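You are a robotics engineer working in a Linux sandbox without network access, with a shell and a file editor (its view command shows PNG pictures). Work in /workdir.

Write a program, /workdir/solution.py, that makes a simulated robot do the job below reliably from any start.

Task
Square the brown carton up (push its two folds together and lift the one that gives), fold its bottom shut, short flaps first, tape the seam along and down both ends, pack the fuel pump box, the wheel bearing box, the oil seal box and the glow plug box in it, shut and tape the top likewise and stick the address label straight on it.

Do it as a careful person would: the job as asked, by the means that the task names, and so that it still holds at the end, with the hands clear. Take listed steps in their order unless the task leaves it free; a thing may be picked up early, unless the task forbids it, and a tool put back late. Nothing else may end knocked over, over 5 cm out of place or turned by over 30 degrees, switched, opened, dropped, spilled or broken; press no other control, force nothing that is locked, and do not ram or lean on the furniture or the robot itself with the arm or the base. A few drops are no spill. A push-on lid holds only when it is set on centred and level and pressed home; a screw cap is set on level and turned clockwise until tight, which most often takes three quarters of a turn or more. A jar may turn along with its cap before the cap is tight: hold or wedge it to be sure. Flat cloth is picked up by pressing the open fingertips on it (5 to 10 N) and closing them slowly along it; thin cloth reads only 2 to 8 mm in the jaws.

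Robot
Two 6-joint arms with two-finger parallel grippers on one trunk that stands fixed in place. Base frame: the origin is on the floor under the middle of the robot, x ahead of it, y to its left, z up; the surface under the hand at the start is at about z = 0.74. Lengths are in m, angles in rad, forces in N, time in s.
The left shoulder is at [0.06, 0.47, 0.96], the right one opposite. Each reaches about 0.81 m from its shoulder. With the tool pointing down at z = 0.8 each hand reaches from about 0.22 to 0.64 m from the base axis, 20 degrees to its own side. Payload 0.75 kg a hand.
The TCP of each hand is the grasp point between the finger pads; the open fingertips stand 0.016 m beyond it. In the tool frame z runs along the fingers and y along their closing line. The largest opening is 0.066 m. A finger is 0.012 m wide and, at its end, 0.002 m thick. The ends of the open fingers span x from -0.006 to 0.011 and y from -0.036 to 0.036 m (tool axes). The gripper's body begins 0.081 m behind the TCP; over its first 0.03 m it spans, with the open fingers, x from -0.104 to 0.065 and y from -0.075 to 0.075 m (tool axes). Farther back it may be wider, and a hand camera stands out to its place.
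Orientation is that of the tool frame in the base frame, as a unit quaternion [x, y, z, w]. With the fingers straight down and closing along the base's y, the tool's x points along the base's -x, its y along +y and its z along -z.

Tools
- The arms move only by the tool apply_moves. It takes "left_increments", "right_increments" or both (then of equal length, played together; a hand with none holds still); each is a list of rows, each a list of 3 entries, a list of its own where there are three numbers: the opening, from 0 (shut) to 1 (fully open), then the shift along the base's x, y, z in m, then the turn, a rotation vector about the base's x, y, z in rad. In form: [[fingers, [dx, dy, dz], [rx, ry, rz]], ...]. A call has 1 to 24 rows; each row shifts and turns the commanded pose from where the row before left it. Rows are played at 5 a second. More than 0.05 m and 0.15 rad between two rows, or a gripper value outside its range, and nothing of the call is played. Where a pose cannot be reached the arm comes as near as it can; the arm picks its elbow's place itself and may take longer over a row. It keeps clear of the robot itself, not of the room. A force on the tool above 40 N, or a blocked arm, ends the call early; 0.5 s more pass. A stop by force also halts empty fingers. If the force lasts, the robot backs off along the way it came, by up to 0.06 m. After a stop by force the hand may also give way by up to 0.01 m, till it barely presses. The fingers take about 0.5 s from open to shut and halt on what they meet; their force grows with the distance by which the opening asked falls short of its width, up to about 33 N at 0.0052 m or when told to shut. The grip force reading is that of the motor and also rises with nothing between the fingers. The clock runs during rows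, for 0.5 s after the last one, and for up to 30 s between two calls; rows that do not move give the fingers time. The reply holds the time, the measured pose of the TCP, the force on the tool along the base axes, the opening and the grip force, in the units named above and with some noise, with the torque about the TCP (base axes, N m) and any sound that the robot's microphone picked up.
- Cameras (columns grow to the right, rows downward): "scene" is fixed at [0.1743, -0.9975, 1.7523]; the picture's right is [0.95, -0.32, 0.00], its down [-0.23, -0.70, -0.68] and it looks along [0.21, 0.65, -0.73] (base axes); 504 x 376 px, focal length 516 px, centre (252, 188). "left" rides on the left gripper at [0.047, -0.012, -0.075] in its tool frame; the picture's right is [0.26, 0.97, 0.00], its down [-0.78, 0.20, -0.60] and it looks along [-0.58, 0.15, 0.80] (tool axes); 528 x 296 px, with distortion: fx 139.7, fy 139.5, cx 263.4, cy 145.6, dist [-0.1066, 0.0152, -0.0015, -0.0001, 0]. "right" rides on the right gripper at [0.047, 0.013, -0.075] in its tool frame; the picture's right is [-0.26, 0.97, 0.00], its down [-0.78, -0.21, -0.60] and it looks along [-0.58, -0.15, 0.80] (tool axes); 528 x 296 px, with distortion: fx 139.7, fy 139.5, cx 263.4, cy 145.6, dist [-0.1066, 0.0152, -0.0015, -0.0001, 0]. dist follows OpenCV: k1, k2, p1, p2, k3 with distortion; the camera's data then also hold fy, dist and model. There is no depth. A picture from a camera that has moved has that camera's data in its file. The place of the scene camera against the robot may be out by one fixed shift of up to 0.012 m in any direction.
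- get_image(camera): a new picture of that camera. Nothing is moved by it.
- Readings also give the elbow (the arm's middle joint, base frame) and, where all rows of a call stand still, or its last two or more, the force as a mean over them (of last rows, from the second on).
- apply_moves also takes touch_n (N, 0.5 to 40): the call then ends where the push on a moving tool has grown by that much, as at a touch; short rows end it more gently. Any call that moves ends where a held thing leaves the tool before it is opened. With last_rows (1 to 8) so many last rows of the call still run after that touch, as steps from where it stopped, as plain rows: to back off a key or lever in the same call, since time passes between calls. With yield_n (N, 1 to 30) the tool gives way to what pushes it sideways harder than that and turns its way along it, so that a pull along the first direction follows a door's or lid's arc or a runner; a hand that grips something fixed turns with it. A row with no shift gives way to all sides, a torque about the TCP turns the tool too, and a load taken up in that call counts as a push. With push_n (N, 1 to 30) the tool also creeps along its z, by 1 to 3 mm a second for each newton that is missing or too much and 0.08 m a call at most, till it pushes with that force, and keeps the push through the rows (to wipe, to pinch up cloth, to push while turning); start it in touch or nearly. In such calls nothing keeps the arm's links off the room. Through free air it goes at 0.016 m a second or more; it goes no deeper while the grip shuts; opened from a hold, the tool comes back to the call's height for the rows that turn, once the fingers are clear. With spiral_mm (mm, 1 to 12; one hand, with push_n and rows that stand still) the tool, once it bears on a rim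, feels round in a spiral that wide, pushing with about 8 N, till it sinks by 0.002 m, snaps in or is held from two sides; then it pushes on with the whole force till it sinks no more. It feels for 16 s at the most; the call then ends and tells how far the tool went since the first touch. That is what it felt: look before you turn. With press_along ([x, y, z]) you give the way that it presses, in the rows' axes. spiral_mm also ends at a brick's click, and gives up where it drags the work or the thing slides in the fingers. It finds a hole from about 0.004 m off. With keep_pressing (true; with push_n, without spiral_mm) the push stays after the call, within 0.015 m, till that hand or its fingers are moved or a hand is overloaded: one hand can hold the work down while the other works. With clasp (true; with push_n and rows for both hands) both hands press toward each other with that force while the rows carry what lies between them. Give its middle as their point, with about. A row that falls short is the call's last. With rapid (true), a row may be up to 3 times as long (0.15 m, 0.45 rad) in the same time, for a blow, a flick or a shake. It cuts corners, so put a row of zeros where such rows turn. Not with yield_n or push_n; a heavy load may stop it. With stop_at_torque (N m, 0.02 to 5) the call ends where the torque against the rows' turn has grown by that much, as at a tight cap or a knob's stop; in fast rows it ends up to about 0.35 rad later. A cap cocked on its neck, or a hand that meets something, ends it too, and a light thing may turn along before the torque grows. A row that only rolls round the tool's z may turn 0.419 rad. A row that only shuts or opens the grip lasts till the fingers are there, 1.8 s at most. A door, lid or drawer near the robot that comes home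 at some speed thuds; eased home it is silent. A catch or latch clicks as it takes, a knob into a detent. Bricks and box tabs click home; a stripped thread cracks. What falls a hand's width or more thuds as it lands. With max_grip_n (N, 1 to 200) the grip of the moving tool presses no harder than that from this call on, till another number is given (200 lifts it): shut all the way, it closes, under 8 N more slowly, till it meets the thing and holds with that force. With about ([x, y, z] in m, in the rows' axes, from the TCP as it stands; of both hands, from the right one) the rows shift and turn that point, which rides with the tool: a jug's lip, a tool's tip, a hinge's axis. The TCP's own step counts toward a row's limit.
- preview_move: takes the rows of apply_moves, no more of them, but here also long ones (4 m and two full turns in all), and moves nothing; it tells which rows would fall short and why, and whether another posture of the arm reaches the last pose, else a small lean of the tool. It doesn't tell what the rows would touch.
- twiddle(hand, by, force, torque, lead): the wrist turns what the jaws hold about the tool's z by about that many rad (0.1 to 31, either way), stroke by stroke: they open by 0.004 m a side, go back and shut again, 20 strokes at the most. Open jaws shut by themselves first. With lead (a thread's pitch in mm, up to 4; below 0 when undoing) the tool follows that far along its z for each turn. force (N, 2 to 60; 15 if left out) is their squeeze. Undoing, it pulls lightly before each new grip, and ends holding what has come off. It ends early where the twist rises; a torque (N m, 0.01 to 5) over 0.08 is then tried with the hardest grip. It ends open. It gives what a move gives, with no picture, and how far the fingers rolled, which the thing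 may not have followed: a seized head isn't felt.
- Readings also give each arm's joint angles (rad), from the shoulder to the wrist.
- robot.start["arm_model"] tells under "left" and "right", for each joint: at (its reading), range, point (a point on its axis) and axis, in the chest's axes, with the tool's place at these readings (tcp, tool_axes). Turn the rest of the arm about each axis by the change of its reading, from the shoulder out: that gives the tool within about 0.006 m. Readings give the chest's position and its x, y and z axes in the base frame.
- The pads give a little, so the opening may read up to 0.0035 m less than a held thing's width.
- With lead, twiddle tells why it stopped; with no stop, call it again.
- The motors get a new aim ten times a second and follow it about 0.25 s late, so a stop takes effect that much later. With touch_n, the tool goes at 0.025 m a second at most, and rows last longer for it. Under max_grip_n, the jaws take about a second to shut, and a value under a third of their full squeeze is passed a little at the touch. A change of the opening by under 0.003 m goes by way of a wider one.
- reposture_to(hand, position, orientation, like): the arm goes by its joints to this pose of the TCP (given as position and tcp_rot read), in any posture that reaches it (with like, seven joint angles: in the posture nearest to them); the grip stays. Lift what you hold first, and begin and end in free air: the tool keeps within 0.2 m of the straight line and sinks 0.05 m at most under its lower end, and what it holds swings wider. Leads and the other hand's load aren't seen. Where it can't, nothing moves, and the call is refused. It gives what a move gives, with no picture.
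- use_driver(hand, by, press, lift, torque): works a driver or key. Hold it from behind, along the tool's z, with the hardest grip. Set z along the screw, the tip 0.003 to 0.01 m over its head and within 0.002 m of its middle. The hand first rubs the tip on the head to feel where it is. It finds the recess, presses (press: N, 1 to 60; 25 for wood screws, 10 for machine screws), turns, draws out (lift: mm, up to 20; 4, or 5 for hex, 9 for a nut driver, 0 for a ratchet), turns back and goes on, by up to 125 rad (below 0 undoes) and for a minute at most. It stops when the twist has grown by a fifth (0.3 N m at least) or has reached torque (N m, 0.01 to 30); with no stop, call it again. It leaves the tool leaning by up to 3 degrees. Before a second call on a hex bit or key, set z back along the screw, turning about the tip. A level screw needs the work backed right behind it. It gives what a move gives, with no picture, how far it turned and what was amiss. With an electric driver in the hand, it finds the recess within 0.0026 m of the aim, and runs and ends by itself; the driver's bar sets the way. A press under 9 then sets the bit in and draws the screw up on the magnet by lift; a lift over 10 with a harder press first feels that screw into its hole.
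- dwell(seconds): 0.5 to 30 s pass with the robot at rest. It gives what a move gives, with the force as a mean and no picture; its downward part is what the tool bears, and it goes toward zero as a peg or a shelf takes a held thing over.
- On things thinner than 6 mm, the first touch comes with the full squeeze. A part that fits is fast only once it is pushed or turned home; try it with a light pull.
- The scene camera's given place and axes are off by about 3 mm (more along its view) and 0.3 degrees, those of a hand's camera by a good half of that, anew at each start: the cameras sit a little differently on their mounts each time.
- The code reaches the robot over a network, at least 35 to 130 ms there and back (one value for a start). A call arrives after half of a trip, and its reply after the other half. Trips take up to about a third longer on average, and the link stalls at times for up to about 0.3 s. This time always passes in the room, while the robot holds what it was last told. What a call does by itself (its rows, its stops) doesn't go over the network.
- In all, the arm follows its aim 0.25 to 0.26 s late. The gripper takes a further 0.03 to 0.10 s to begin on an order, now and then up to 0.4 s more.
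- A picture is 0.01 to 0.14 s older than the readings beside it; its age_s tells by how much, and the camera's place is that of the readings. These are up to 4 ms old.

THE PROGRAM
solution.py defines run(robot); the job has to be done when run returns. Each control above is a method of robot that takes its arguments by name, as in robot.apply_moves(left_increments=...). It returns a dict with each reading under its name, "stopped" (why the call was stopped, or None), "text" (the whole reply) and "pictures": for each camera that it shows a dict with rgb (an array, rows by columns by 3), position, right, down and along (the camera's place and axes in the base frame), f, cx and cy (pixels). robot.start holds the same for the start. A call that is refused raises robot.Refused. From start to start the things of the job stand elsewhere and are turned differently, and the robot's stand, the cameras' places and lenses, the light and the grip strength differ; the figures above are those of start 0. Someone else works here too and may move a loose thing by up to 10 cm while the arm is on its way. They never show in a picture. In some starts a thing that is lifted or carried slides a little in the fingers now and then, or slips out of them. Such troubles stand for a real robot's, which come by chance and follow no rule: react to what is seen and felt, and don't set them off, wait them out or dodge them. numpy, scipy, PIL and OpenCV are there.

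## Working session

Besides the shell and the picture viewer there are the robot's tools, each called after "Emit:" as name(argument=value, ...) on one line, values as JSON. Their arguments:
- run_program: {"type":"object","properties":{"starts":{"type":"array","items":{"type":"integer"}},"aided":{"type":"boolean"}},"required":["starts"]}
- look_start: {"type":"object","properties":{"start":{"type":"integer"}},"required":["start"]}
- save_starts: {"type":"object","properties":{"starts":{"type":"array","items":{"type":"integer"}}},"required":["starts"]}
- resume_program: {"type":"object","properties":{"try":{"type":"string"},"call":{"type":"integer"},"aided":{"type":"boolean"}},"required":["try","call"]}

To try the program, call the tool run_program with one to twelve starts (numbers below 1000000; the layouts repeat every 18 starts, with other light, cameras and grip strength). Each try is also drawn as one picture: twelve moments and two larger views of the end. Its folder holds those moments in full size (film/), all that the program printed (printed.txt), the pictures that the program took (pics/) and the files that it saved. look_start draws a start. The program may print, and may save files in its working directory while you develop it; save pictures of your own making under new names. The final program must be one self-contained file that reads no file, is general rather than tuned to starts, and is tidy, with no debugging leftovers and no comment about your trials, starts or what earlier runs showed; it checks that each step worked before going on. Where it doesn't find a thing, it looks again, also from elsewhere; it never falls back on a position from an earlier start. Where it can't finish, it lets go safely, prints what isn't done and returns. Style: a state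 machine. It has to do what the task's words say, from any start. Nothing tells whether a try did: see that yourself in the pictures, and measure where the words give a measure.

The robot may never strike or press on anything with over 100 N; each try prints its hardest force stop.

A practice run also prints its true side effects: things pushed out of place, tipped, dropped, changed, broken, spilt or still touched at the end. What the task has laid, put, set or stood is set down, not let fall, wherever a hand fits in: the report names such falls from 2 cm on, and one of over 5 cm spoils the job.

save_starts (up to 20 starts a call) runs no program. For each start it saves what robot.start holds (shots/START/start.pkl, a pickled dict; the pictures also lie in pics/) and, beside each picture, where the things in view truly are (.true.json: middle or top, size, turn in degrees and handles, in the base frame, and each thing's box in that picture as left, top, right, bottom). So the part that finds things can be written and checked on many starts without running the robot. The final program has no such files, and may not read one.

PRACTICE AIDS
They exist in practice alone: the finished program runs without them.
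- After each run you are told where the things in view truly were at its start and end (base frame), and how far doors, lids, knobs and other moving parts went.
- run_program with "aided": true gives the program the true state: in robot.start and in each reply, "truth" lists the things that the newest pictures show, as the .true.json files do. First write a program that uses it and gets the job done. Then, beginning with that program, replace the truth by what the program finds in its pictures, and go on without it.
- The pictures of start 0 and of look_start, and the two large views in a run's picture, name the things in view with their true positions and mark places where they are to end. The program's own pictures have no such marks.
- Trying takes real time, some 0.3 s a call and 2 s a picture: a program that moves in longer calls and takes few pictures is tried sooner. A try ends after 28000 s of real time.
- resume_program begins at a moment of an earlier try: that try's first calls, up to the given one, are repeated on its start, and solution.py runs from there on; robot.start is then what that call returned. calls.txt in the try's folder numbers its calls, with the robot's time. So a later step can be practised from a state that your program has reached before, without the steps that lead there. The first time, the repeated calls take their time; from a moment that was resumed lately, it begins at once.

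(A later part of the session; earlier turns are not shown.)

```bash
cd /workdir && ls src dev && wc -l src/*.py && cat src/50_motion.py
```

```text
dev:
a1.py
ana.py
cam.py
dry.py
dry2.py
dry3.py
dryall.sh
drypatch.py
e1.py
e2.py
e3.py
e4.py
e5.py
e6.py
e7.py
e8.py
f1.py
f2.py
f3.py
g1.py
g2.py
g3.py
g4.py
g5.py
g6.py
g7.py
harness.py
kin.py
last.sh
layouts.py
lib0.py
lib1.py
mk.sh
mk2.sh
off.py
offl.py
pnp.py
resume.txt
s1.py
s2.py
s3.py
show.sh
shown.sh
sub.py
t1.py
tile.py
unwrap.py
vbox.py
vis0.py
world.pkl
x1.py
x2.py
x3.py
x4.py
x5.py

src:
10_geometry.py
20_kinematics.py
30_vision.py
40_things.py
50_motion.py
60_job.py
61_square.py
62_fold.py
63_tape.py
64_turn.py
65_pack.py
66_label.py
  118 src/10_geometry.py
   82 src/20_kinematics.py
  247 src/30_vision.py
  383 src/40_things.py
  315 src/50_motion.py
  148 src/60_job.py
  166 src/61_square.py
  101 src/62_fold.py
  153 src/63_tape.py
   97 src/64_turn.py
  117 src/65_pack.py
   98 src/66_label.py
 2025 total
# ---------------------------------------------------------------- moving

STIFFNESS = vec(115, 240, 240, 75, 150, 30)          # N m / rad
FRICTION = rad(vec(0.27, 0.62, 0.45, 0.22, 0.25, 0.25))
UNBORNE = (4.9, 4.0, 3.0)                            # weight that sags elbow, wrist and tool
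STAND = (pose((-0.11, 0, 0.6)), vec(0.56, 1.4, 0.47))


class Trouble(Exception):
    """A step did not work."""


class Arm:
    """One arm, in true coordinates: its readings corrected by the calibration."""

    def __init__(self, rig, side):
        self.rig, self.side = rig, side
        self.offsets = Unknown(np.zeros(6), rad(vec(1.2, 0.6, 0.6, 2.5, 1.8, 1.8)))
        self.trend, self.trim, self.friction = np.zeros(6), np.zeros(6), FRICTION
        self.grip = 1.0
        self.cargo = np.zeros((0, 4))                # balls that cover what is held, tool axes
        self.loads = {}                              # name: (force on the hand, point in tool axes)

    def read(self, reply):
        self.read_q = np.delete(reply[self.side + "_joint angles"], 2)
        self.width = reply[self.side + "_gripper_width"]
        self.force, self.torque = (np.array(reply[self.side + name]) for name in ("_contact_force", "_torque"))

    def rest(self):
        """Takes the place where the arm is as its aim."""
        self.aim_q, self.command = self.q, forward(self.side, self.read_q)

    @property
    def q(self):
        return self.read_q + self.offsets.x

    @property
    def frame(self):
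        return forward(self.side, self.q)

    @property
    def aim(self):
        return forward(self.side, self.aim_q)

    def take(self, points, radius):
        """Notes that the hand now carries something that balls round these points cover."""
        self.cargo = np.column_stack([apply(inv(self.frame), points), np.full(len(points), radius)])

    def release(self, opening):
        self.cargo, self.loads = self.cargo[:0], {}
        self.fingers(opening)

    def balls(self, q):
        held = np.column_stack([apply(forward(self.side, q), self.cargo[:, :3]), self.cargo[:, 3]])
        return np.vstack([body(self.side, q, self.width), held])

    def order(self, q):
        """The command under which the soft joints come to rest at these angles."""
        self.trend = np.clip(self.trend + (q - self.aim_q) / rad(0.25), -1, 1)
        self.aim_q = q
        tool, points, lines = chain(self.side, q)
        forces = [(-Z * weight, point, joints)
                  for weight, point, joints in zip(UNBORNE, (points[2], points[3], place(tool)), (2, 3, 6))]
        forces += [(force, apply(tool, point), 6) for force, point in self.loads.values()]
        torque = sum((lines * np.cross(point - points, force)).sum(1) * (np.arange(6) < joints)
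                     for force, point, joints in forces)
        return forward(self.side, q - self.offsets.x - torque / STIFFNESS + self.friction * self.trend + self.trim)

    def move(self, *frames, speed=0.1):
        self.rig.move({self: frames}, speed)

    def shift(self, shift, speed=0.1):
        self.move(shifted(self.aim, shift), speed=speed)

    def fingers(self, opening):
        self.grip = opening
        self.rig.play({self: [self.aim_q] * 2})

    def settle(self, along=None, tolerance=0.0012):
        """Trims the command till the arm is where it is meant to be, or so along one free direction."""
        for _ in range(4):
            shift, swing = difference(self.frame, self.aim)
            if along is not None:
                shift, swing = along * (shift @ along), np.zeros(3)
            if norm(shift) < tolerance and norm(swing) < 0.015:
                return
            _, points, lines = chain(self.side, self.q)
            rates = np.vstack([np.cross(lines, place(self.frame) - points).T, lines.T * 0.1])
            error = np.linalg.solve(rates.T @ rates + 1e-4 * np.eye(6), rates.T @ np.r_[shift, swing * 0.1])
            error = np.clip(0.85 * error, -0.02, 0.02)
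            self.trend = np.where(error * self.trend < -rad(0.12), -self.trend * 0.6, self.trend)
            friction = np.clip(self.friction + 0.4 * error * self.trend, 0.5 * FRICTION, 1.6 * FRICTION)
            self.trim += error - (friction - self.friction) * self.trend
            self.friction = friction
            self.rig.play({self: [self.aim_q]})

    def feel(self, direction, limit, force=4.0, step=0.003):
        """Steps on till something pushes back; tells whether it did."""
        self.shift(direction * step)
        free = min(-self.force @ direction, 3.0)
        for _ in range(int(limit / step)):
            if -self.force @ direction > free + force:
                return True
            self.shift(direction * step)
        return False

    def touch(self, direction, limit, what, force=4.0):
        if not self.feel(direction, limit, force):
            raise Trouble(f"the {self.side} hand did not meet {what}")

    def press(self, force, point=None, aim=None):
        """From now on the hand pushes with this force where it is aimed, with its fingertips or another point."""
        self.rig.send({self: self.pressing(force, point, aim)})

    def pressing(self, force, point=None, aim=None):
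        """The commands that build up a push."""
        before, tips = self.loads.get("press", (np.zeros(3), Z * FINGERTIP))
        goal = self.aim_q if aim is None else posture_near(self.side, aim, self.aim_q)
        frames = []
        for push, q in list(zip(np.linspace(before, -force, 4), np.linspace(self.aim_q, goal, 4)))[1:]:
            self.loads["press"] = (push, tips if point is None else point)
            frames.append(self.order(q))
        return frames

    def let_up(self, shift):
        """Ends a push and moves away."""
        if "press" in self.loads:
            self.press(np.zeros(3))
            del self.loads["press"]
        self.shift(shift)

    def posture_for(self, frames, wrist=0):
        """The best posture in which to begin straight moves through the frames, and its merit.

        wrist: the side to which the wrist has to bend, if that matters; a load keeps it on its side."""
        wrist = wrist or self.aim_q[4] * len(self.cargo)

        def merit(q):
            flip = q[4] * self.aim_q[4] < 0
            room = leeway_along(self.side, q, frames[1:]) if q[4] * wrist >= 0 else -1
            return room if room < 0.03 else 1 + min(room, 0.3) - 0.01 * np.abs(q - self.aim_q).sum() - 0.05 * flip

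        return max(((q, merit(q)) for q in postures(self.side, frames[0])), key=lambda c: c[1], default=(None, -1))

    def gap_to_stand(self, frame):
        """As the robot reckons it, from its own readings."""
        balls = body(self.side, posture_near(self.side, frame, self.aim_q) - self.offsets.x, self.grip * OPENING)
        return (distance_to([STAND])(balls[:, :3]) - balls[:, 3]).min()

    def choose(self, plans):
        """Of several lists of frames, the one that the arm reaches best with room round its hand."""
        gaps = self.surroundings()

        def merit(frames):
            q, merit = self.posture_for(frames)
            if merit < 1:
                return merit - 9
            gap = min(gaps(posture_near(self.side, frame, q))[0][:BULK].min() for frame in frames)
            return merit + 20 * min(gap, 0.02)

        return max(plans, key=merit)

    def ease(self):
        """A function that rates, up to 1, how well the hand can come down to a frame."""
        gaps = self.surroundings()

        def rating(frame):
            found = [postures(self.side, step)[:1] for step in (frame, raised(frame, 0.07))]
            free = min(leeway(q[0]) if q and q[0][4] > 0 else 0.0 for q in found) / 0.3
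            if free < 0.2:
                return 0.0
            gap = gaps(found[0][0])[0]
            return min(free, gap[:BULK].min() / 0.025, gap[BULK:].min() / 0.008, 1.0)

        return rating

    def travel(self, *frames, wrist=0):
        """Goes round all obstacles to the first frame, ready to pass through the others."""
        goal, merit = self.posture_for(frames, wrist)
        if merit < 0.03:
            raise Trouble(f"the {self.side} arm does not reach {place(frames[0]).round(2)}")
        self.trim, self.friction = np.zeros(6), FRICTION
        pace = 0.6 if len(self.cargo) else 1.0
        for q in self.route(self.aim_q, goal):
            shift = norm(place(forward(self.side, q)) - place(self.aim))
            count = int(max(shift / 0.035, np.abs(q - self.aim_q).max() / 0.11) / pace) + 2
            line = np.linspace(self.aim_q, q, count)
            while len(line) > 1:
                bent = np.abs(line[:, 4]) > 0.13                 # a straight wrist is passed by the joints
                if bent[0] and bent[1]:
                    count = np.cumprod(bent).sum()
                    self.rig.play({self: line[1:count]})
                else:
                    count = min(np.cumprod(~bent[1:]).sum() + 2, 10, len(line))
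                    self.reposture(line[count - 1])
                line = line[count - 1:]

    def reposture(self, q):
        self.command = self.order(q)
        try:
            self.rig.read(self.rig.robot.reposture_to(
                hand=self.side, position=place(self.command).tolist(),
                orientation=Rotation.from_matrix(axes(self.command)).as_quat().tolist(),
                like=np.insert(q - self.offsets.x, 2, 0).tolist()))
        except self.rig.robot.Refused as refusal:
            self.rest()
            raise Trouble(f"the {self.side} arm cannot change its posture: {refusal}") from refusal

    def surroundings(self):
        """A function that gives, for a posture, the gap round each ball of the arm."""
        distance = distance_to([STAND] + self.rig.obstacles())
        other = self.rig.left if self is self.rig.right else self.rig.right
        theirs = other.balls(other.q)

        def gaps(q):
            places, radii = np.hsplit(self.balls(q), [3])
            arm = (norm(places[:, None] - theirs[:, :3], axis=2) - theirs[:, 3]).min(1) - 0.01
            return np.min([distance(places), arm, places[:, 2] - BENCH], 0) - radii[:, 0], places

        return gaps

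    def route(self, start, goal):
        """Postures between which straight moves of the joints keep clear of everything."""
        gaps = self.surroundings()
        ends = [gaps(start), gaps(goal)]

        def clear(q):
            gap, places = gaps(q)
            needed = np.min([np.minimum(g.min() + 0.2 * norm(places - p, axis=1), g + 0.02) for g, p in ends], 0)
            return (gap > np.minimum(needed, 0.035) - 0.004).all()

        def joined(a, b):
            line = np.linspace(a, b, int((np.abs(b - a) * vec(50, 50, 40, 15, 20, 12)).max()) + 3)
            return all(clear(q) for q in line[np.argsort(np.arange(len(line)) % 6, kind="stable")])

        def length(*path):
            return norm(np.diff(path, axis=0) * vec(3, 3, 2, 1, 1, 0.6), axis=1).sum()

        if joined(start, goal):
            return [goal]
        random, pools = np.random.default_rng(0), ([start], [goal])
        for spread in (0.15, 0.25, 0.35, 0.5, 0.7, 0.9):
            for pool, a, b in zip(pools, (start, goal), (goal, start)):
                for _ in range(40):
                    q = a + (b - a) * random.random() ** 2 * 0.7
                    q += (random.normal(size=6) * vec(0.7, 0.7, 0.7, 1, 1, 1) - vec(0, 0.6, 0.3, 0, 0, 0)) * spread
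                    if leeway(q) > 0.13 and q[4] * a[4] > 0 and joined(a, q):
                        pool.append(q)
            pairs = sorted(((a, b) for a in pools[0] for b in pools[1]), key=lambda p: length(start, *p, goal))
            for a, b in pairs[:100] + pairs[100::len(pairs) // 150 + 1]:
                if joined(a, b):
                    return [q for q in (a, b) if q is not start and q is not goal] + [goal]
        raise Trouble(f"no free way for the {self.side} arm")


class Rig:
    """The robot: two arms and three cameras."""

    def __init__(self, robot, obstacles):
        self.robot, self.obstacles = robot, obstacles
        self.left, self.right = self.arms = Arm(self, "left"), Arm(self, "right")
        self.mounts = {"scene": Unknown(np.zeros(6), vec(0.007, 0.007, 0.008, 0.005, 0.005, 0.005)),
                       "left": Unknown(np.zeros(6), vec(0.0012, 0.0012, 0.002, 0.003, 0.003, 0.003)),
                       "right": Unknown(np.zeros(6), vec(0.0012, 0.0012, 0.002, 0.003, 0.003, 0.003))}
        self.sounds = []
        self.read(robot.start)
        for arm in self.arms:
            arm.rest()

    def read(self, reply):
        for arm in self.arms:
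            arm.read(reply)
        self.sounds += re.findall(r"\w+", " ".join(re.findall(r"heard: (.*)", reply["text"])))

    def shot(self, camera, picture=None):
        picture = picture or self.robot.get_image(camera=camera)["pictures"][camera]
        balls = np.vstack([body(arm.side, arm.q, arm.width) for arm in self.arms])
        return Shot(picture, self.mounts[camera], balls, getattr(self, camera, None))

    def move(self, paths, speed=0.1):
        """Straight moves through frames; the hands pass their frames in step."""
        joints = {arm: [arm.aim_q] for arm in paths}
        for frames in zip(*paths.values()):
            lasts = [forward(arm.side, joints[arm][-1]) for arm in paths]
            count = max(len(between(a, b, speed / 5, min(speed, 0.12))) for a, b in zip(lasts, frames))
            for arm, last, frame in zip(paths, lasts, frames):
                shift, swing = difference(last, frame)
                for share in np.arange(1, count + 1) / count:
                    step = pose(place(last) + shift * share, spin(swing * share) @ axes(last))
                    q = posture_near(arm.side, step, joints[arm][-1])
                    if q is None or (q < LIMITS[0]).any() or (q > LIMITS[1]).any():
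                        raise Trouble(f"the {arm.side} arm does not reach {place(step).round(2)}")
                    joints[arm].append(q)
        self.play({arm: line[1:] for arm, line in joints.items()})

    def play(self, joints):
        self.send({arm: [arm.order(q) for q in line] for arm, line in joints.items()})

    def send(self, commands):
        rows = {arm.side + "_increments": [] for arm in commands}
        for frames in zip(*commands.values()):
            steps = [difference(arm.command, frame) for arm, frame in zip(commands, frames)]
            count = int(max(max(norm(shift) / 0.049, norm(swing) / 0.148) for shift, swing in steps)) + 1
            for arm, frame, (shift, swing), line in zip(commands, frames, steps, rows.values()):
                line += [[float(arm.grip), (shift / count).tolist(), (swing / count).tolist()]] * count
                arm.command = frame
        for first in range(0, len(line), 24):
            reply = self.robot.apply_moves(**{name: line[first:first + 24] for name, line in rows.items()})
            self.read(reply)
            if reply["stopped"] or "out of reach" in reply["text"]:
                for arm in commands:
                    arm.rest()
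                raise Trouble(f"a move was cut short: {reply['stopped'] or 'out of reach'}")
```

```bash
cd /workdir && cat src/60_job.py && cat dev/x3.py dev/mk2.sh dev/shown.sh dev/sub.py
```

```text
# ---------------------------------------------------------------- the job

def tip_at(point, tool):
    """The frame that has the middle of the fingertips at a point."""
    return pose(point - tool[:, 2] * FINGERTIP, tool)


def lower_tip_at(point, tool, opening):
    """The frame that has the lower one of the open fingertips at a point."""
    return tip_at(point + tool[:, 1] * np.sign(tool[2, 1]) * opening * OPENING / 2, tool)


def raised(frame, height):
    return shifted(frame, Z * height)


def carton_axes(turn, rise):
    """The carton's axes with its length along an azimuth and its UPPER flaps raised out of the level."""
    return yawed(turn) @ spin(X * rad(90 - rise))


def into_flap(carton, slant):
    """Tool axes for a pinch on an UPPER long flap, from the carton's axes."""
    along, across, up = carton.T
    return facing(pointing(-up * np.cos(rad(slant)) - along * np.sin(rad(slant)), across), -along)


SURVEY = {"right": [((0.38, -0.50, 0.98), (0, 0, 0)), ((0.44, -0.42, 0.93), (-40, 15, 0))],
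          "left": [((0.38, 0.16, 0.98), (0, 0, 0)), ((0.30, 0.22, 0.92), (-20, 30, 0)),
                   ((0.38, 0.02, 0.94), (-60, 40, 0)), ((0.36, 0.0, 1.0), (-70, 45, -90)),
                   ((0.40, 0.08, 0.92), (-90, 0, 0))],
          "right again": [((0.40, -0.22, 1.02), (0, 0, 0)), ((0.38, -0.04, 0.93), (30, 10, 0)),
                          ((0.34, -0.14, 0.94), (60, 45, 0)), ((0.42, -0.28, 0.98), (150, 15, 0)),
                          ((0.30, -0.32, 0.94), (20, 35, 0))]}
LOOKOUTS = {"left": np.array([(0.38, 0.22, 0.97), (0.36, 0.03, 1.0), (0.52, 0.2, 1.0)]),
            "right": np.array([(0.36, -0.48, 0.98), (0.52, -0.4, 1.02), (0.4, -0.2, 1.04)])}
HOOK = vec(0.012, -0.1258, 0)          # where, on the flat carton, a finger first meets its rim
SHOWN = pose((0.31, -0.2, 1.07), into_flap(carton_axes(-135, 50), 25))
COURSE = 150                           # the azimuth of the carton's length while it is worked on
ROLLER = 0.012                         # the radius of the tape gun's roller
PACKING = 10                           # the hand's tilt toward the end of the carton that it fills
CREASING = 3                           # seconds for which a flap is held bent
UNSEEN = [(pose((0.5, 0, 0.77)), vec(0.7, 1.6, 0.1)), (pose((0.72, -0.2, 0.87)), vec(0.3, 0.8, 0.28))]


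class Job:
    """The state machine. Each state is a method that does a step, checks it and names the next."""

    def __init__(self, robot):
        self.rig = Rig(robot, self.obstacles)
        self.left, self.right = self.rig.arms
        self.flat, self.gun, self.leaflet = FlatCarton("brown carton"), Gun("tape gun"), Leaflet("leaflet")
        self.feeder, self.boxes = Feeder("address label"), [Box(name) for name in BOXES]
        self.things = [self.flat, self.gun, self.leaflet, self.feeder, *self.boxes]
        self.carton, self.upright, self.in_hand, self.packed = None, False, set(), []

    def standing(self):
        """Everything that stands about and is not in a hand."""
        things = [thing for thing in self.things if thing.found] + [self.carton] * bool(self.carton)
        return [thing for thing in things if thing not in self.in_hand]

    def obstacles(self):
        return [block for thing in self.standing() for block in thing.blocks()] or UNSEEN

    def park(self, arm):
        """Takes an arm aside, to where it least hides the middle of the bench from the scene camera."""
        def hiding(frame):
            q, merit = arm.posture_for([frame])
            balls = body(arm.side, q, OPENING) if merit > 1 else np.array([[*self.eye, 1.0]])
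            lines = np.linspace(self.eye, np.column_stack([patch(0.3, 0.5, (0.42, -0.1)), np.full(16, 0.82)]), 40)
            return (norm(lines[:, :, None] - balls[:, :3], axis=3) < balls[:, 3] + 0.02).any((0, 2)).sum()

        side = -SIDES[arm.side]
        places = [(0.36, 0.27, 1.03), (0.33, 0.45, 1.03), (0.3, 0.62, 1.03), (0.45, 0.35, 1.08)]
        frames = [pose((x, y * side, z), leaning(azimuth(vec(x, y * side, 0) - SHOULDERS[arm.side]), 10))
                  for x, y, z in places]
        if min(norm(place(frame) - place(arm.aim)) for frame in frames) > 0.01:
            arm.travel(min(frames, key=hiding))

    def look(self, *cameras):
        return [self.rig.shot(camera) for camera in cameras]

    def room(self, *ignored):
        """A function that gives for points how far they are from the things on the bench."""
        return distance_to([block for thing in self.standing() if thing not in ignored for block in thing.blocks()])

    def find_again(self, thing, *cameras):
        """Looks where a thing is now, from elsewhere too if need be; tells how far it is from where it was."""
        before, shots = thing.x.copy(), self.look(*cameras)
        others = [other for other in self.standing() if other is not thing]
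        if not locate(thing, shots, others, before, 0.13):
            self.search(thing, shots)
            return np.inf
        thing.x[2] = before[2] + wrap(thing.x[2] - before[2], thing.symmetry)
        return norm(thing.x[:2] - before[:2])

    def still_there(self, thing, *cameras):
        """Looks at a thing till two looks agree; tells whether it has stayed near where it was."""
        before = thing.x.copy()
        for _ in range(6):
            change = self.find_again(thing, *cameras)
            if change < 0.002 or change == np.inf:
                break
        return change < 0.002 and norm(thing.x[:2] - before[:2]) < 0.012 and abs(thing.x[2] - before[2]) < 12

    def search(self, thing, shots):
        """Looks all over the bench with the hands that are free."""
        others = [other for other in self.standing() if other is not thing]
        for arm in (arm for arm in self.rig.arms if not arm.loads and not len(arm.cargo)):
            for where in LOOKOUTS[arm.side]:
                arm.travel(pose(where, leaning(azimuth(where - SHOULDERS[arm.side]), 10)))
                shots = shots[-3:] + self.look(arm.side)
                if locate(thing, shots, others):
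                    self.park(arm)
                    return
            self.park(arm)
        if not locate(thing, shots + self.look("scene"), others):
            raise Trouble(f"the {thing.name} is not in sight")

    def follow(self, shots, shift=0.008, turn=2.5, corner=0.0, flaps=0.0):
        """Lays the carton's model on new pictures; the numbers tell how far it may be out."""
        carton = self.carton
        free = (vec(1, 0.3, 0.8), vec(0.4, 1, 0.4)) if carton.hanging else (FLAT, Z)
        carton.put(carton.frame())
        carton.believe(np.r_[free[0] * shift, free[1] * turn, corner, np.broadcast_to(flaps, 4), np.zeros(4)])
        others = [thing for thing in self.standing() if thing is not carton]
        fit([carton], shots, [carton], (14, 8), others)
        carton.quality = fit([carton], shots, [carton] + [shot.play for shot in shots if shot.side], (), others).quality()

    def survey(self):
        rig, start = self.rig, self.rig.robot.start["pictures"]
        self.eye = np.array(start["scene"]["position"])
        shots = [rig.shot("scene", start["scene"])]
        for name, views in SURVEY.items():
            arm = getattr(self, name.split()[0])
            arm.reposture(arm.aim_q)
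            for where, how in views:
                arm.travel(pose(where, leaning(*how)))
                shots.append(rig.shot(arm.side))
            if name != "right":
                self.park(arm)
        shots.append(rig.shot("scene"))
        calibrate(rig, self.things, shots)
        self.edge = bench_edge([shots[0], shots[-1]])
        for arm in rig.arms:
            arm.aim_q = arm.q
        return "lay_out"

def run(robot): steps(robot,verbose=(),stop=())
#!/bin/bash
# mk2.sh exp.py [try call]
cd /workdir; cat src/[0-9]*.py dev/harness.py dev/$1 > solution.py; python3 -m py_compile solution.py
if [ -n "$2" ]; then echo "$2 $3" > dev/resume.txt; else rm -f dev/resume.txt; fi
#!/bin/bash
# logs of all starts of the last run call
cd /workdir/runs; n=$(ls | tail -1 | cut -d_ -f1)
for d in ${n}_*; do echo "##### $d"; grep -E "${3:-.}" $d/log.txt | cut -c1-${2:-170} | tail -n ${1:-60}; tail -n 3 $d/printed.txt | cut -c1-200; done
def sub(f,a,b,n=1):
    f='/workdir/src/'+[x for x in __import__('os').listdir('/workdir/src') if x.startswith(f)][0] if not f.startswith('/') else f
    s=open(f).read(); assert a in s,(f,a); open(f,'w').write(s.replace(a,b) if n==0 else s.replace(a,b,n))
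def cut(f,a,b,new):
    f='/workdir/src/'+[x for x in __import__('os').listdir('/workdir/src') if x.startswith(f)][0] if not f.startswith('/') else f
    s=open(f).read(); i=s.index(a); j=s.index(b,i+1) if b else len(s); open(f,'w').write(s[:i]+new+s[j:])
```

```bash
cd /workdir && cat src/61_square.py src/62_fold.py
```

```text
    # -------- squaring the carton up

    def lay_out(self):
        """Drags the flat carton, if need be, to where the right hand has room at its near rim."""
        flat, arm, room = self.flat, self.right, self.room(self.flat)
        rim = level(border(*flat.parts[0][1][:2], count=25), 0.004)

        def after(change):
            return pose(place(flat.frame()) + vec(*change[:2], 0), yawed(flat.x[2] + change[2]))

        def cost(change):
            frame = after(change)
            cramped = (2 * max(max(0.325, self.edge + 0.025) - apply(frame, HOOK)[0], 0)
                       + max(norm((apply(frame, (-0.135, -0.06, 0)) - SHOULDERS["left"]) * FLAT) - 0.72, 0))
            crowded = max(0.006 - room(apply(frame, rim)).min(), 0) if any(change) else 0
            return norm(change[:2]) + 0.002 * abs(change[2]) + 0.05 * any(change) + 8 * cramped + 80 * crowded

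        for _ in range(4):
            change = min(product(np.arange(-12, 25) * 0.005, np.arange(-4, 5) * 0.01, np.arange(-4, 5) * 3), key=cost)
            if not any(change):
                break
            grip = pose(Z * (0.0125 + FINGERTIP), leaning(90, 0))
            arm.grip = 1.0
            arm.travel(raised(flat.frame() @ grip, 0.1), flat.frame() @ grip, after(change) @ grip)
            if not self.still_there(flat, "right", "scene"):
                continue
            arm.move(raised(flat.frame() @ grip, 0.01))
            arm.touch(-Z, 0.025, "the flat carton")
            arm.press(-Z * 4 + unit(vec(*change[:2], 1e-9)) * FLAT * 3)
            arm.move(raised(after(change) @ grip, place(arm.aim)[2] - place(after(change) @ grip)[2]), speed=0.05)
            arm.let_up(Z * 0.14)
            flat.x += change
            self.find_again(flat, "right", "scene")
        return "take_flap"

    def take_flap(self):
        """The left hand holds the flat carton down; the right one works a finger under its upper long flap."""
        flat, left, right = self.flat, self.left, self.right

        def hook(*where):
            """The lower fingertip at a place by the rim, the hand as flat as the robot's stand allows."""
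            frames = [lower_tip_at(apply(flat.frame(), HOOK + where), into_flap(carton_axes(flat.x[2], rise), 25), 0.45)
                      for rise in range(40, 66, 2)]
            return next((frame for frame in frames if right.gap_to_stand(frame) > 0.002), frames[-1])

        def tip():
            return min((apply(inv(flat.frame()) @ right.frame, (0, k * right.width / 2, FINGERTIP)) - HOOK
                        for k in (1, -1)), key=lambda point: point[2])

        def hold(x, y, toward, tilt):
            frame = tip_at(apply(flat.frame(), (x, y, 0.008)), leaning(toward, tilt))
            return [raised(frame, 0.1), raised(frame, -0.01)]

        above, below = left.choose([hold(x, y, toward, tilt) for x, y in product((-0.075, -0.135), (0, -0.06))
                                    for toward, tilt in product((-45, -65, -85), (25, 35, 45, 55))])
        left.grip, right.grip = 1.0, 0.45
        left.travel(above, below)
        right.travel(raised(hook(0, -0.009, 0), 0.09), hook(0, -0.009, 0), hook(0.06, 0.02, 0.01), wrist=-1)
        if not self.still_there(flat, "left", "right", "scene"):
            return "lay_out"
        self.rig.move({left: [raised(below, 0.022)], right: [raised(hook(0, -0.009, 0), 0.01)]})
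        left.touch(-Z, 0.03, "the flat carton")
        left.press(-Z * 10)
        right.settle()
        right.touch(-Z, 0.025, "the bench")
        floor = tip()[2]
        right.move(raised(hook(0, -0.009, 0), floor + 0.001))
        right.touch(flat.frame()[:3, 1], 0.035, "the carton's rim", force=3)
        rim = tip()[1]
        right.move(hook(0, rim + 0.008, floor + 0.007), speed=0.02)
        right.settle(Z)
        right.move(hook(-0.012, rim + 0.016, floor + 0.007), hook(0.062, rim + 0.028, floor + 0.008), speed=0.03)
        right.grip = 0.0
        right.move(hook(0.062, rim + 0.012, floor + 0.014), speed=0.04)
        right.fingers(0.0)
        if right.width < 0.0008:
            raise Trouble("the right hand missed the flap")
        left.let_up(Z * 0.12)
        self.park(left)
        return "lift"

    def lift(self):
        right = self.right
        along, grip = self.flat.frame()[:3, 0], place(right.aim)
        rise = deg(np.arccos(abs(right.aim[2, 1])))
        flat = turned(self.flat.frame(), spin(along * rad(8 - rise)), grip)
        right.take(apply(flat, level(patch(0.367, 0.25, count=6), 0.005)), 0.03)
        self.flat.found = False
        right.move(shifted(right.aim, vec(0.005, 0, 0.04)),
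                   shifted(turned(right.aim, spin(along * rad(rise - 26)), grip), vec(0.005, 0, 0.15)), speed=0.07)
        if not 0.0008 < right.width < 0.0048:
            raise Trouble("the right hand does not hold one flap alone")
        right.travel(SHOWN)
        self.carton = Carton(right.frame @ pose(axes=into_flap(np.eye(3), 25).T) @ pose((0.006, 0, 0.003)), 6)
        self.carton.flaps[UPPER, RIGHT] = -8.5
        return "square_up"

    def square_up(self):
        """With a long wall's flap in each hand, pushes the folds together till the carton stays square."""
        carton, left, right = self.carton, self.left, self.right

        def pinch(back, aside=0.0):
            tool = into_flap(axes(carton.frame()) @ spin(X * rad(10)), -35)
            return pose(carton.flap_point(LEFT, FLAP, 0.055) - tool[:, 2] * back + carton.frame()[:3, 1] * aside, tool)

        left.grip, shots = 0.38, self.look("right", "scene")
        views = [pinch(0.09, -0.07), pinch(0.07, 0.06), pinch(0.06)]
        left.travel(*views, pinch(0))
        for view in views:
            left.move(view)
            shots += self.look("left")
        self.follow(shots, shift=0.007, turn=6, corner=0.8, flaps=vec(0, 0, 2.5, 0))
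        left.move(pinch(0.022))
        left.settle()
        left.move(pinch(-0.006), speed=0.04)
        left.fingers(0.0)
        if not 0.0008 < left.width < 0.0042:
            raise Trouble("the left hand did not get hold of the lower flap")
        start, frame, corner = {left: left.aim, right: right.aim}, axes(carton.frame()), carton.x[6]
        hold = inv(right.frame) @ carton.frame() @ carton.anchor()

        def shear(angles):
            shifts = [frame @ (heading(angle) - heading(corner)) * WIDTH for angle in angles]
            self.rig.move({left: [shifted(start[left], -shift * 0.3) for shift in shifts],
                           right: [shifted(start[right], shift * 0.7) for shift in shifts]}, speed=0.07)

        shear(np.linspace(corner, 142, 18)[1:])
        self.rig.robot.dwell(seconds=CREASING)
        shear(np.linspace(142, 92, 8)[1:])
        left.fingers(0.35)
        self.rig.move({left: [shifted(left.aim, -left.aim[:3, 2] * 0.03)], right: [shifted(right.aim, -frame[:, 2] * 0.03)]})
        carton.base, carton.x[:7] = right.frame @ hold, (0, 0, 0, 0, 0, 0, 89)
        self.follow(self.look("left", "right", "scene"), shift=0.006, turn=3, corner=5, flaps=vec(2, 0, 4, 0))
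        self.park(left)
        return "stand_up"

    def workplace(self):
        """The middle of the carton while it is worked on: on the bench, with room round it and for the gun."""
        room = self.room(self.carton)
        walls = level(border(LENGTH, WIDTH, count=8), BENCH + 0.02) @ yawed(COURSE).T
        roll = heading(COURSE) * -0.2 + Z * (BENCH + 0.1)

        def cost(middle):
            return (norm(middle - vec(0.39, -0.2, 0)) + 6 * max(self.edge + 0.115 - middle[0], 0)
                    + 3 * max(0.06 - room(walls + middle).min(), 0) + 4 * max(0.075 - room([roll + middle])[0], 0))

        return min(level(patch(0.1, 0.1, (0.385, -0.21), 20), 0), key=cost)

    def stand_up(self):
        """Stands the carton on its top flaps."""
        carton, arm = self.carton, self.right
        goal = pose(self.workplace() + Z * (BENCH + HINGES[LEFT] + FLAP), yawed(COURSE + (90 - carton.x[6]) * 0.5))
        for height in (0.09, 0.018):
            hold = inv(arm.frame) @ carton.frame()
            arm.move(raised(goal, height) @ inv(hold))
            carton.put(arm.frame @ hold)
            self.follow(self.look("right", "left", "scene"), shift=0.006, turn=3, corner=2, flaps=vec(0, 0, 3, 0))
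        arm.move(raised(goal, 0.004) @ inv(inv(arm.frame) @ carton.frame()), speed=0.04)
        arm.touch(-Z, 0.025, "the bench", force=3)
        arm.release(0.45)
        arm.shift(-arm.aim[:3, 2] * 0.07)
        carton.hanging = False
        carton.put(goal)
        self.follow(self.look("right", "left", "scene"), corner=2, flaps=vec(0, 0, 3, 0))
        return "fold_short"

    # -------- folding the flaps

    def rake(self, wall, along, *rest):
        """Folds a flap with the sloping back of a finger, which presses the carton down as well.

        rest: the fingertip's way on from there, as distance inward, height and the hand's tilt."""
        carton, arm, out = self.carton, self.right, self.carton.walls()[2][wall]
        angles = rad(np.linspace(carton.flaps[UPPER, wall], 53, 5))
        way = [(FLAP * np.sin(a) - 0.018, FLAP * np.cos(a) - 0.016, 30) for a in angles]
        way = [np.add(way[0], (-0.004, 0.05, 0)), np.add(way[0], (-0.004, 0.012, 0)), *way, *rest]
        frames = arm.choose([[tip_at(carton.near(wall, inward, height, along), leaning(azimuth(out), tilt, roll))
                              @ pose(X * -0.015) for inward, height, tilt in way] for roll in (90, -90)])
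        arm.grip = 0.0
        arm.travel(*frames)
        arm.move(frames[1])
        arm.settle()
        return frames[2:]

    def fold_short(self):
        for wall in (FAR, NEAR):
            self.right.move(*self.rake(wall, 0, (0.053, 0.013, 30), (0.054, -0.002, 30), (0.046, -0.018, 30)), speed=0.05)
            self.right.settle(Z)
            self.rig.robot.dwell(seconds=CREASING)
            self.right.shift(Z * 0.146 - self.carton.walls()[2][wall] * 0.008)
            self.carton.flaps[UPPER, wall] = 66
            self.follow(self.look("right", "scene"), corner=1.5, flaps=np.eye(4)[wall] * 7 + 1)
        return "fold_long"

    def on_rim(self, *angles):
        """Frames in which the back of the left hand's lower finger lies on the LEFT flap's rim."""
        def frame(angle):
            tool = leaning(azimuth(self.carton.frame()[:3, 1]) + 25, np.interp(angle, (45, 90), (88, 63)), 90)
            tool = facing(tool, X)
            return pose(self.carton.flap_point(LEFT, FLAP, 0.076, angle), tool) @ pose(Y * 0.008 * np.sign(tool[2, 1]))

        return [frame(angle) for angle in angles]

    def fold_long(self):
        """The right hand holds both short flaps down from between them while the left one folds a long flap."""
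        carton, left, right = self.carton, self.left, self.right
        course, across, _ = axes(carton.frame()).T
        aside = np.interp(carton.flaps[UPPER, RIGHT], (-25, -5), (0.2, 0.1))
        tool = facing(pointing(course * 0.49 - across * aside - Z, course), across)
        hold = tip_at(carton.near(LEFT, 0.081, -0.019, 0.0265), tool)
        arc = self.on_rim(*np.linspace(carton.flaps[UPPER, LEFT], 45, 5), 60, 75, 88)
        left.grip, right.grip = 0.0, 1.0
        right.travel(raised(hold, 0.13), hold)
        left.travel(raised(arc[0], 0.025), *arc)
        right.move(raised(hold, 0.045))
        right.settle()
        right.move(hold, speed=0.04)
        right.settle(Z)
        left.move(raised(arc[0], 0.006))
        left.settle()
        left.move(arc[0])
        left.press(across * 1.5 - Z * 7)
        left.move(*arc[1:5], speed=0.04)
        right.move(raised(hold, 0.02), shifted(hold, across * 0.02 + Z * 0.06), shifted(hold, across * 0.02 + Z * 0.14))
        left.press(-Z * 7)
        left.move(*arc[5:], speed=0.05)
        left.press(-Z * 12)
        carton.flaps[UPPER] = 90, 90, carton.flaps[UPPER, RIGHT], 90
        self.follow(self.look("right", "left", "scene"), corner=1.5, flaps=vec(2, 0, 2, 0))
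        return "shut"

    def brace(self, aside, along=0.0):
        """The left hand presses the carton down from beside the seam."""
        left, (course, across, _) = self.left, axes(self.carton.frame()).T
        above = shifted(self.on_rim(88)[0], Z * 0.012 - across * aside + course * along)
        if "press" in left.loads:
            left.let_up(Z * 0.015)
        else:
            left.grip = 0.0
            left.travel(raised(above, 0.03), raised(above, -0.03))
        left.move(above)
        left.touch(-Z, 0.035, "the carton")
        left.press(-Z * 14)

    def shut(self):
        """The right hand folds the other long flap; then a finger of the left one lies across the seam."""
        carton, left, right = self.carton, self.left, self.right
        pin = lower_tip_at(carton.near(LEFT, 0.06, CARD / 2, -0.025), axes(right.aim), right.grip)
        right.move(raised(pin, 0.012))
        right.press(-Z * 10, aim=pin)
        self.brace(0.034)
        right.let_up(Z * 0.12)
        way, arc = self.rake(RIGHT, 0.04, (0.051, 0.014, 20), (0.051, 0.002, 8)), self.on_rim(45, 60, 75, 90)
        right.move(way[0])
        right.press(-Z * 4)
        right.move(*way[1:], speed=0.05)
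        right.press(-Z * 13)
        left.let_up(Z * 0.06)
        left.move(*arc[:2], speed=0.05)
        left.press(-Z * 5)
        left.move(*arc[2:], speed=0.05)
        left.press(-Z * 14)
        right.let_up(Z * 0.12)
        carton.flaps[UPPER] = 90
        self.follow(self.look("right", "left", "scene"), corner=1.5, flaps=2)
        return "take_gun"
```

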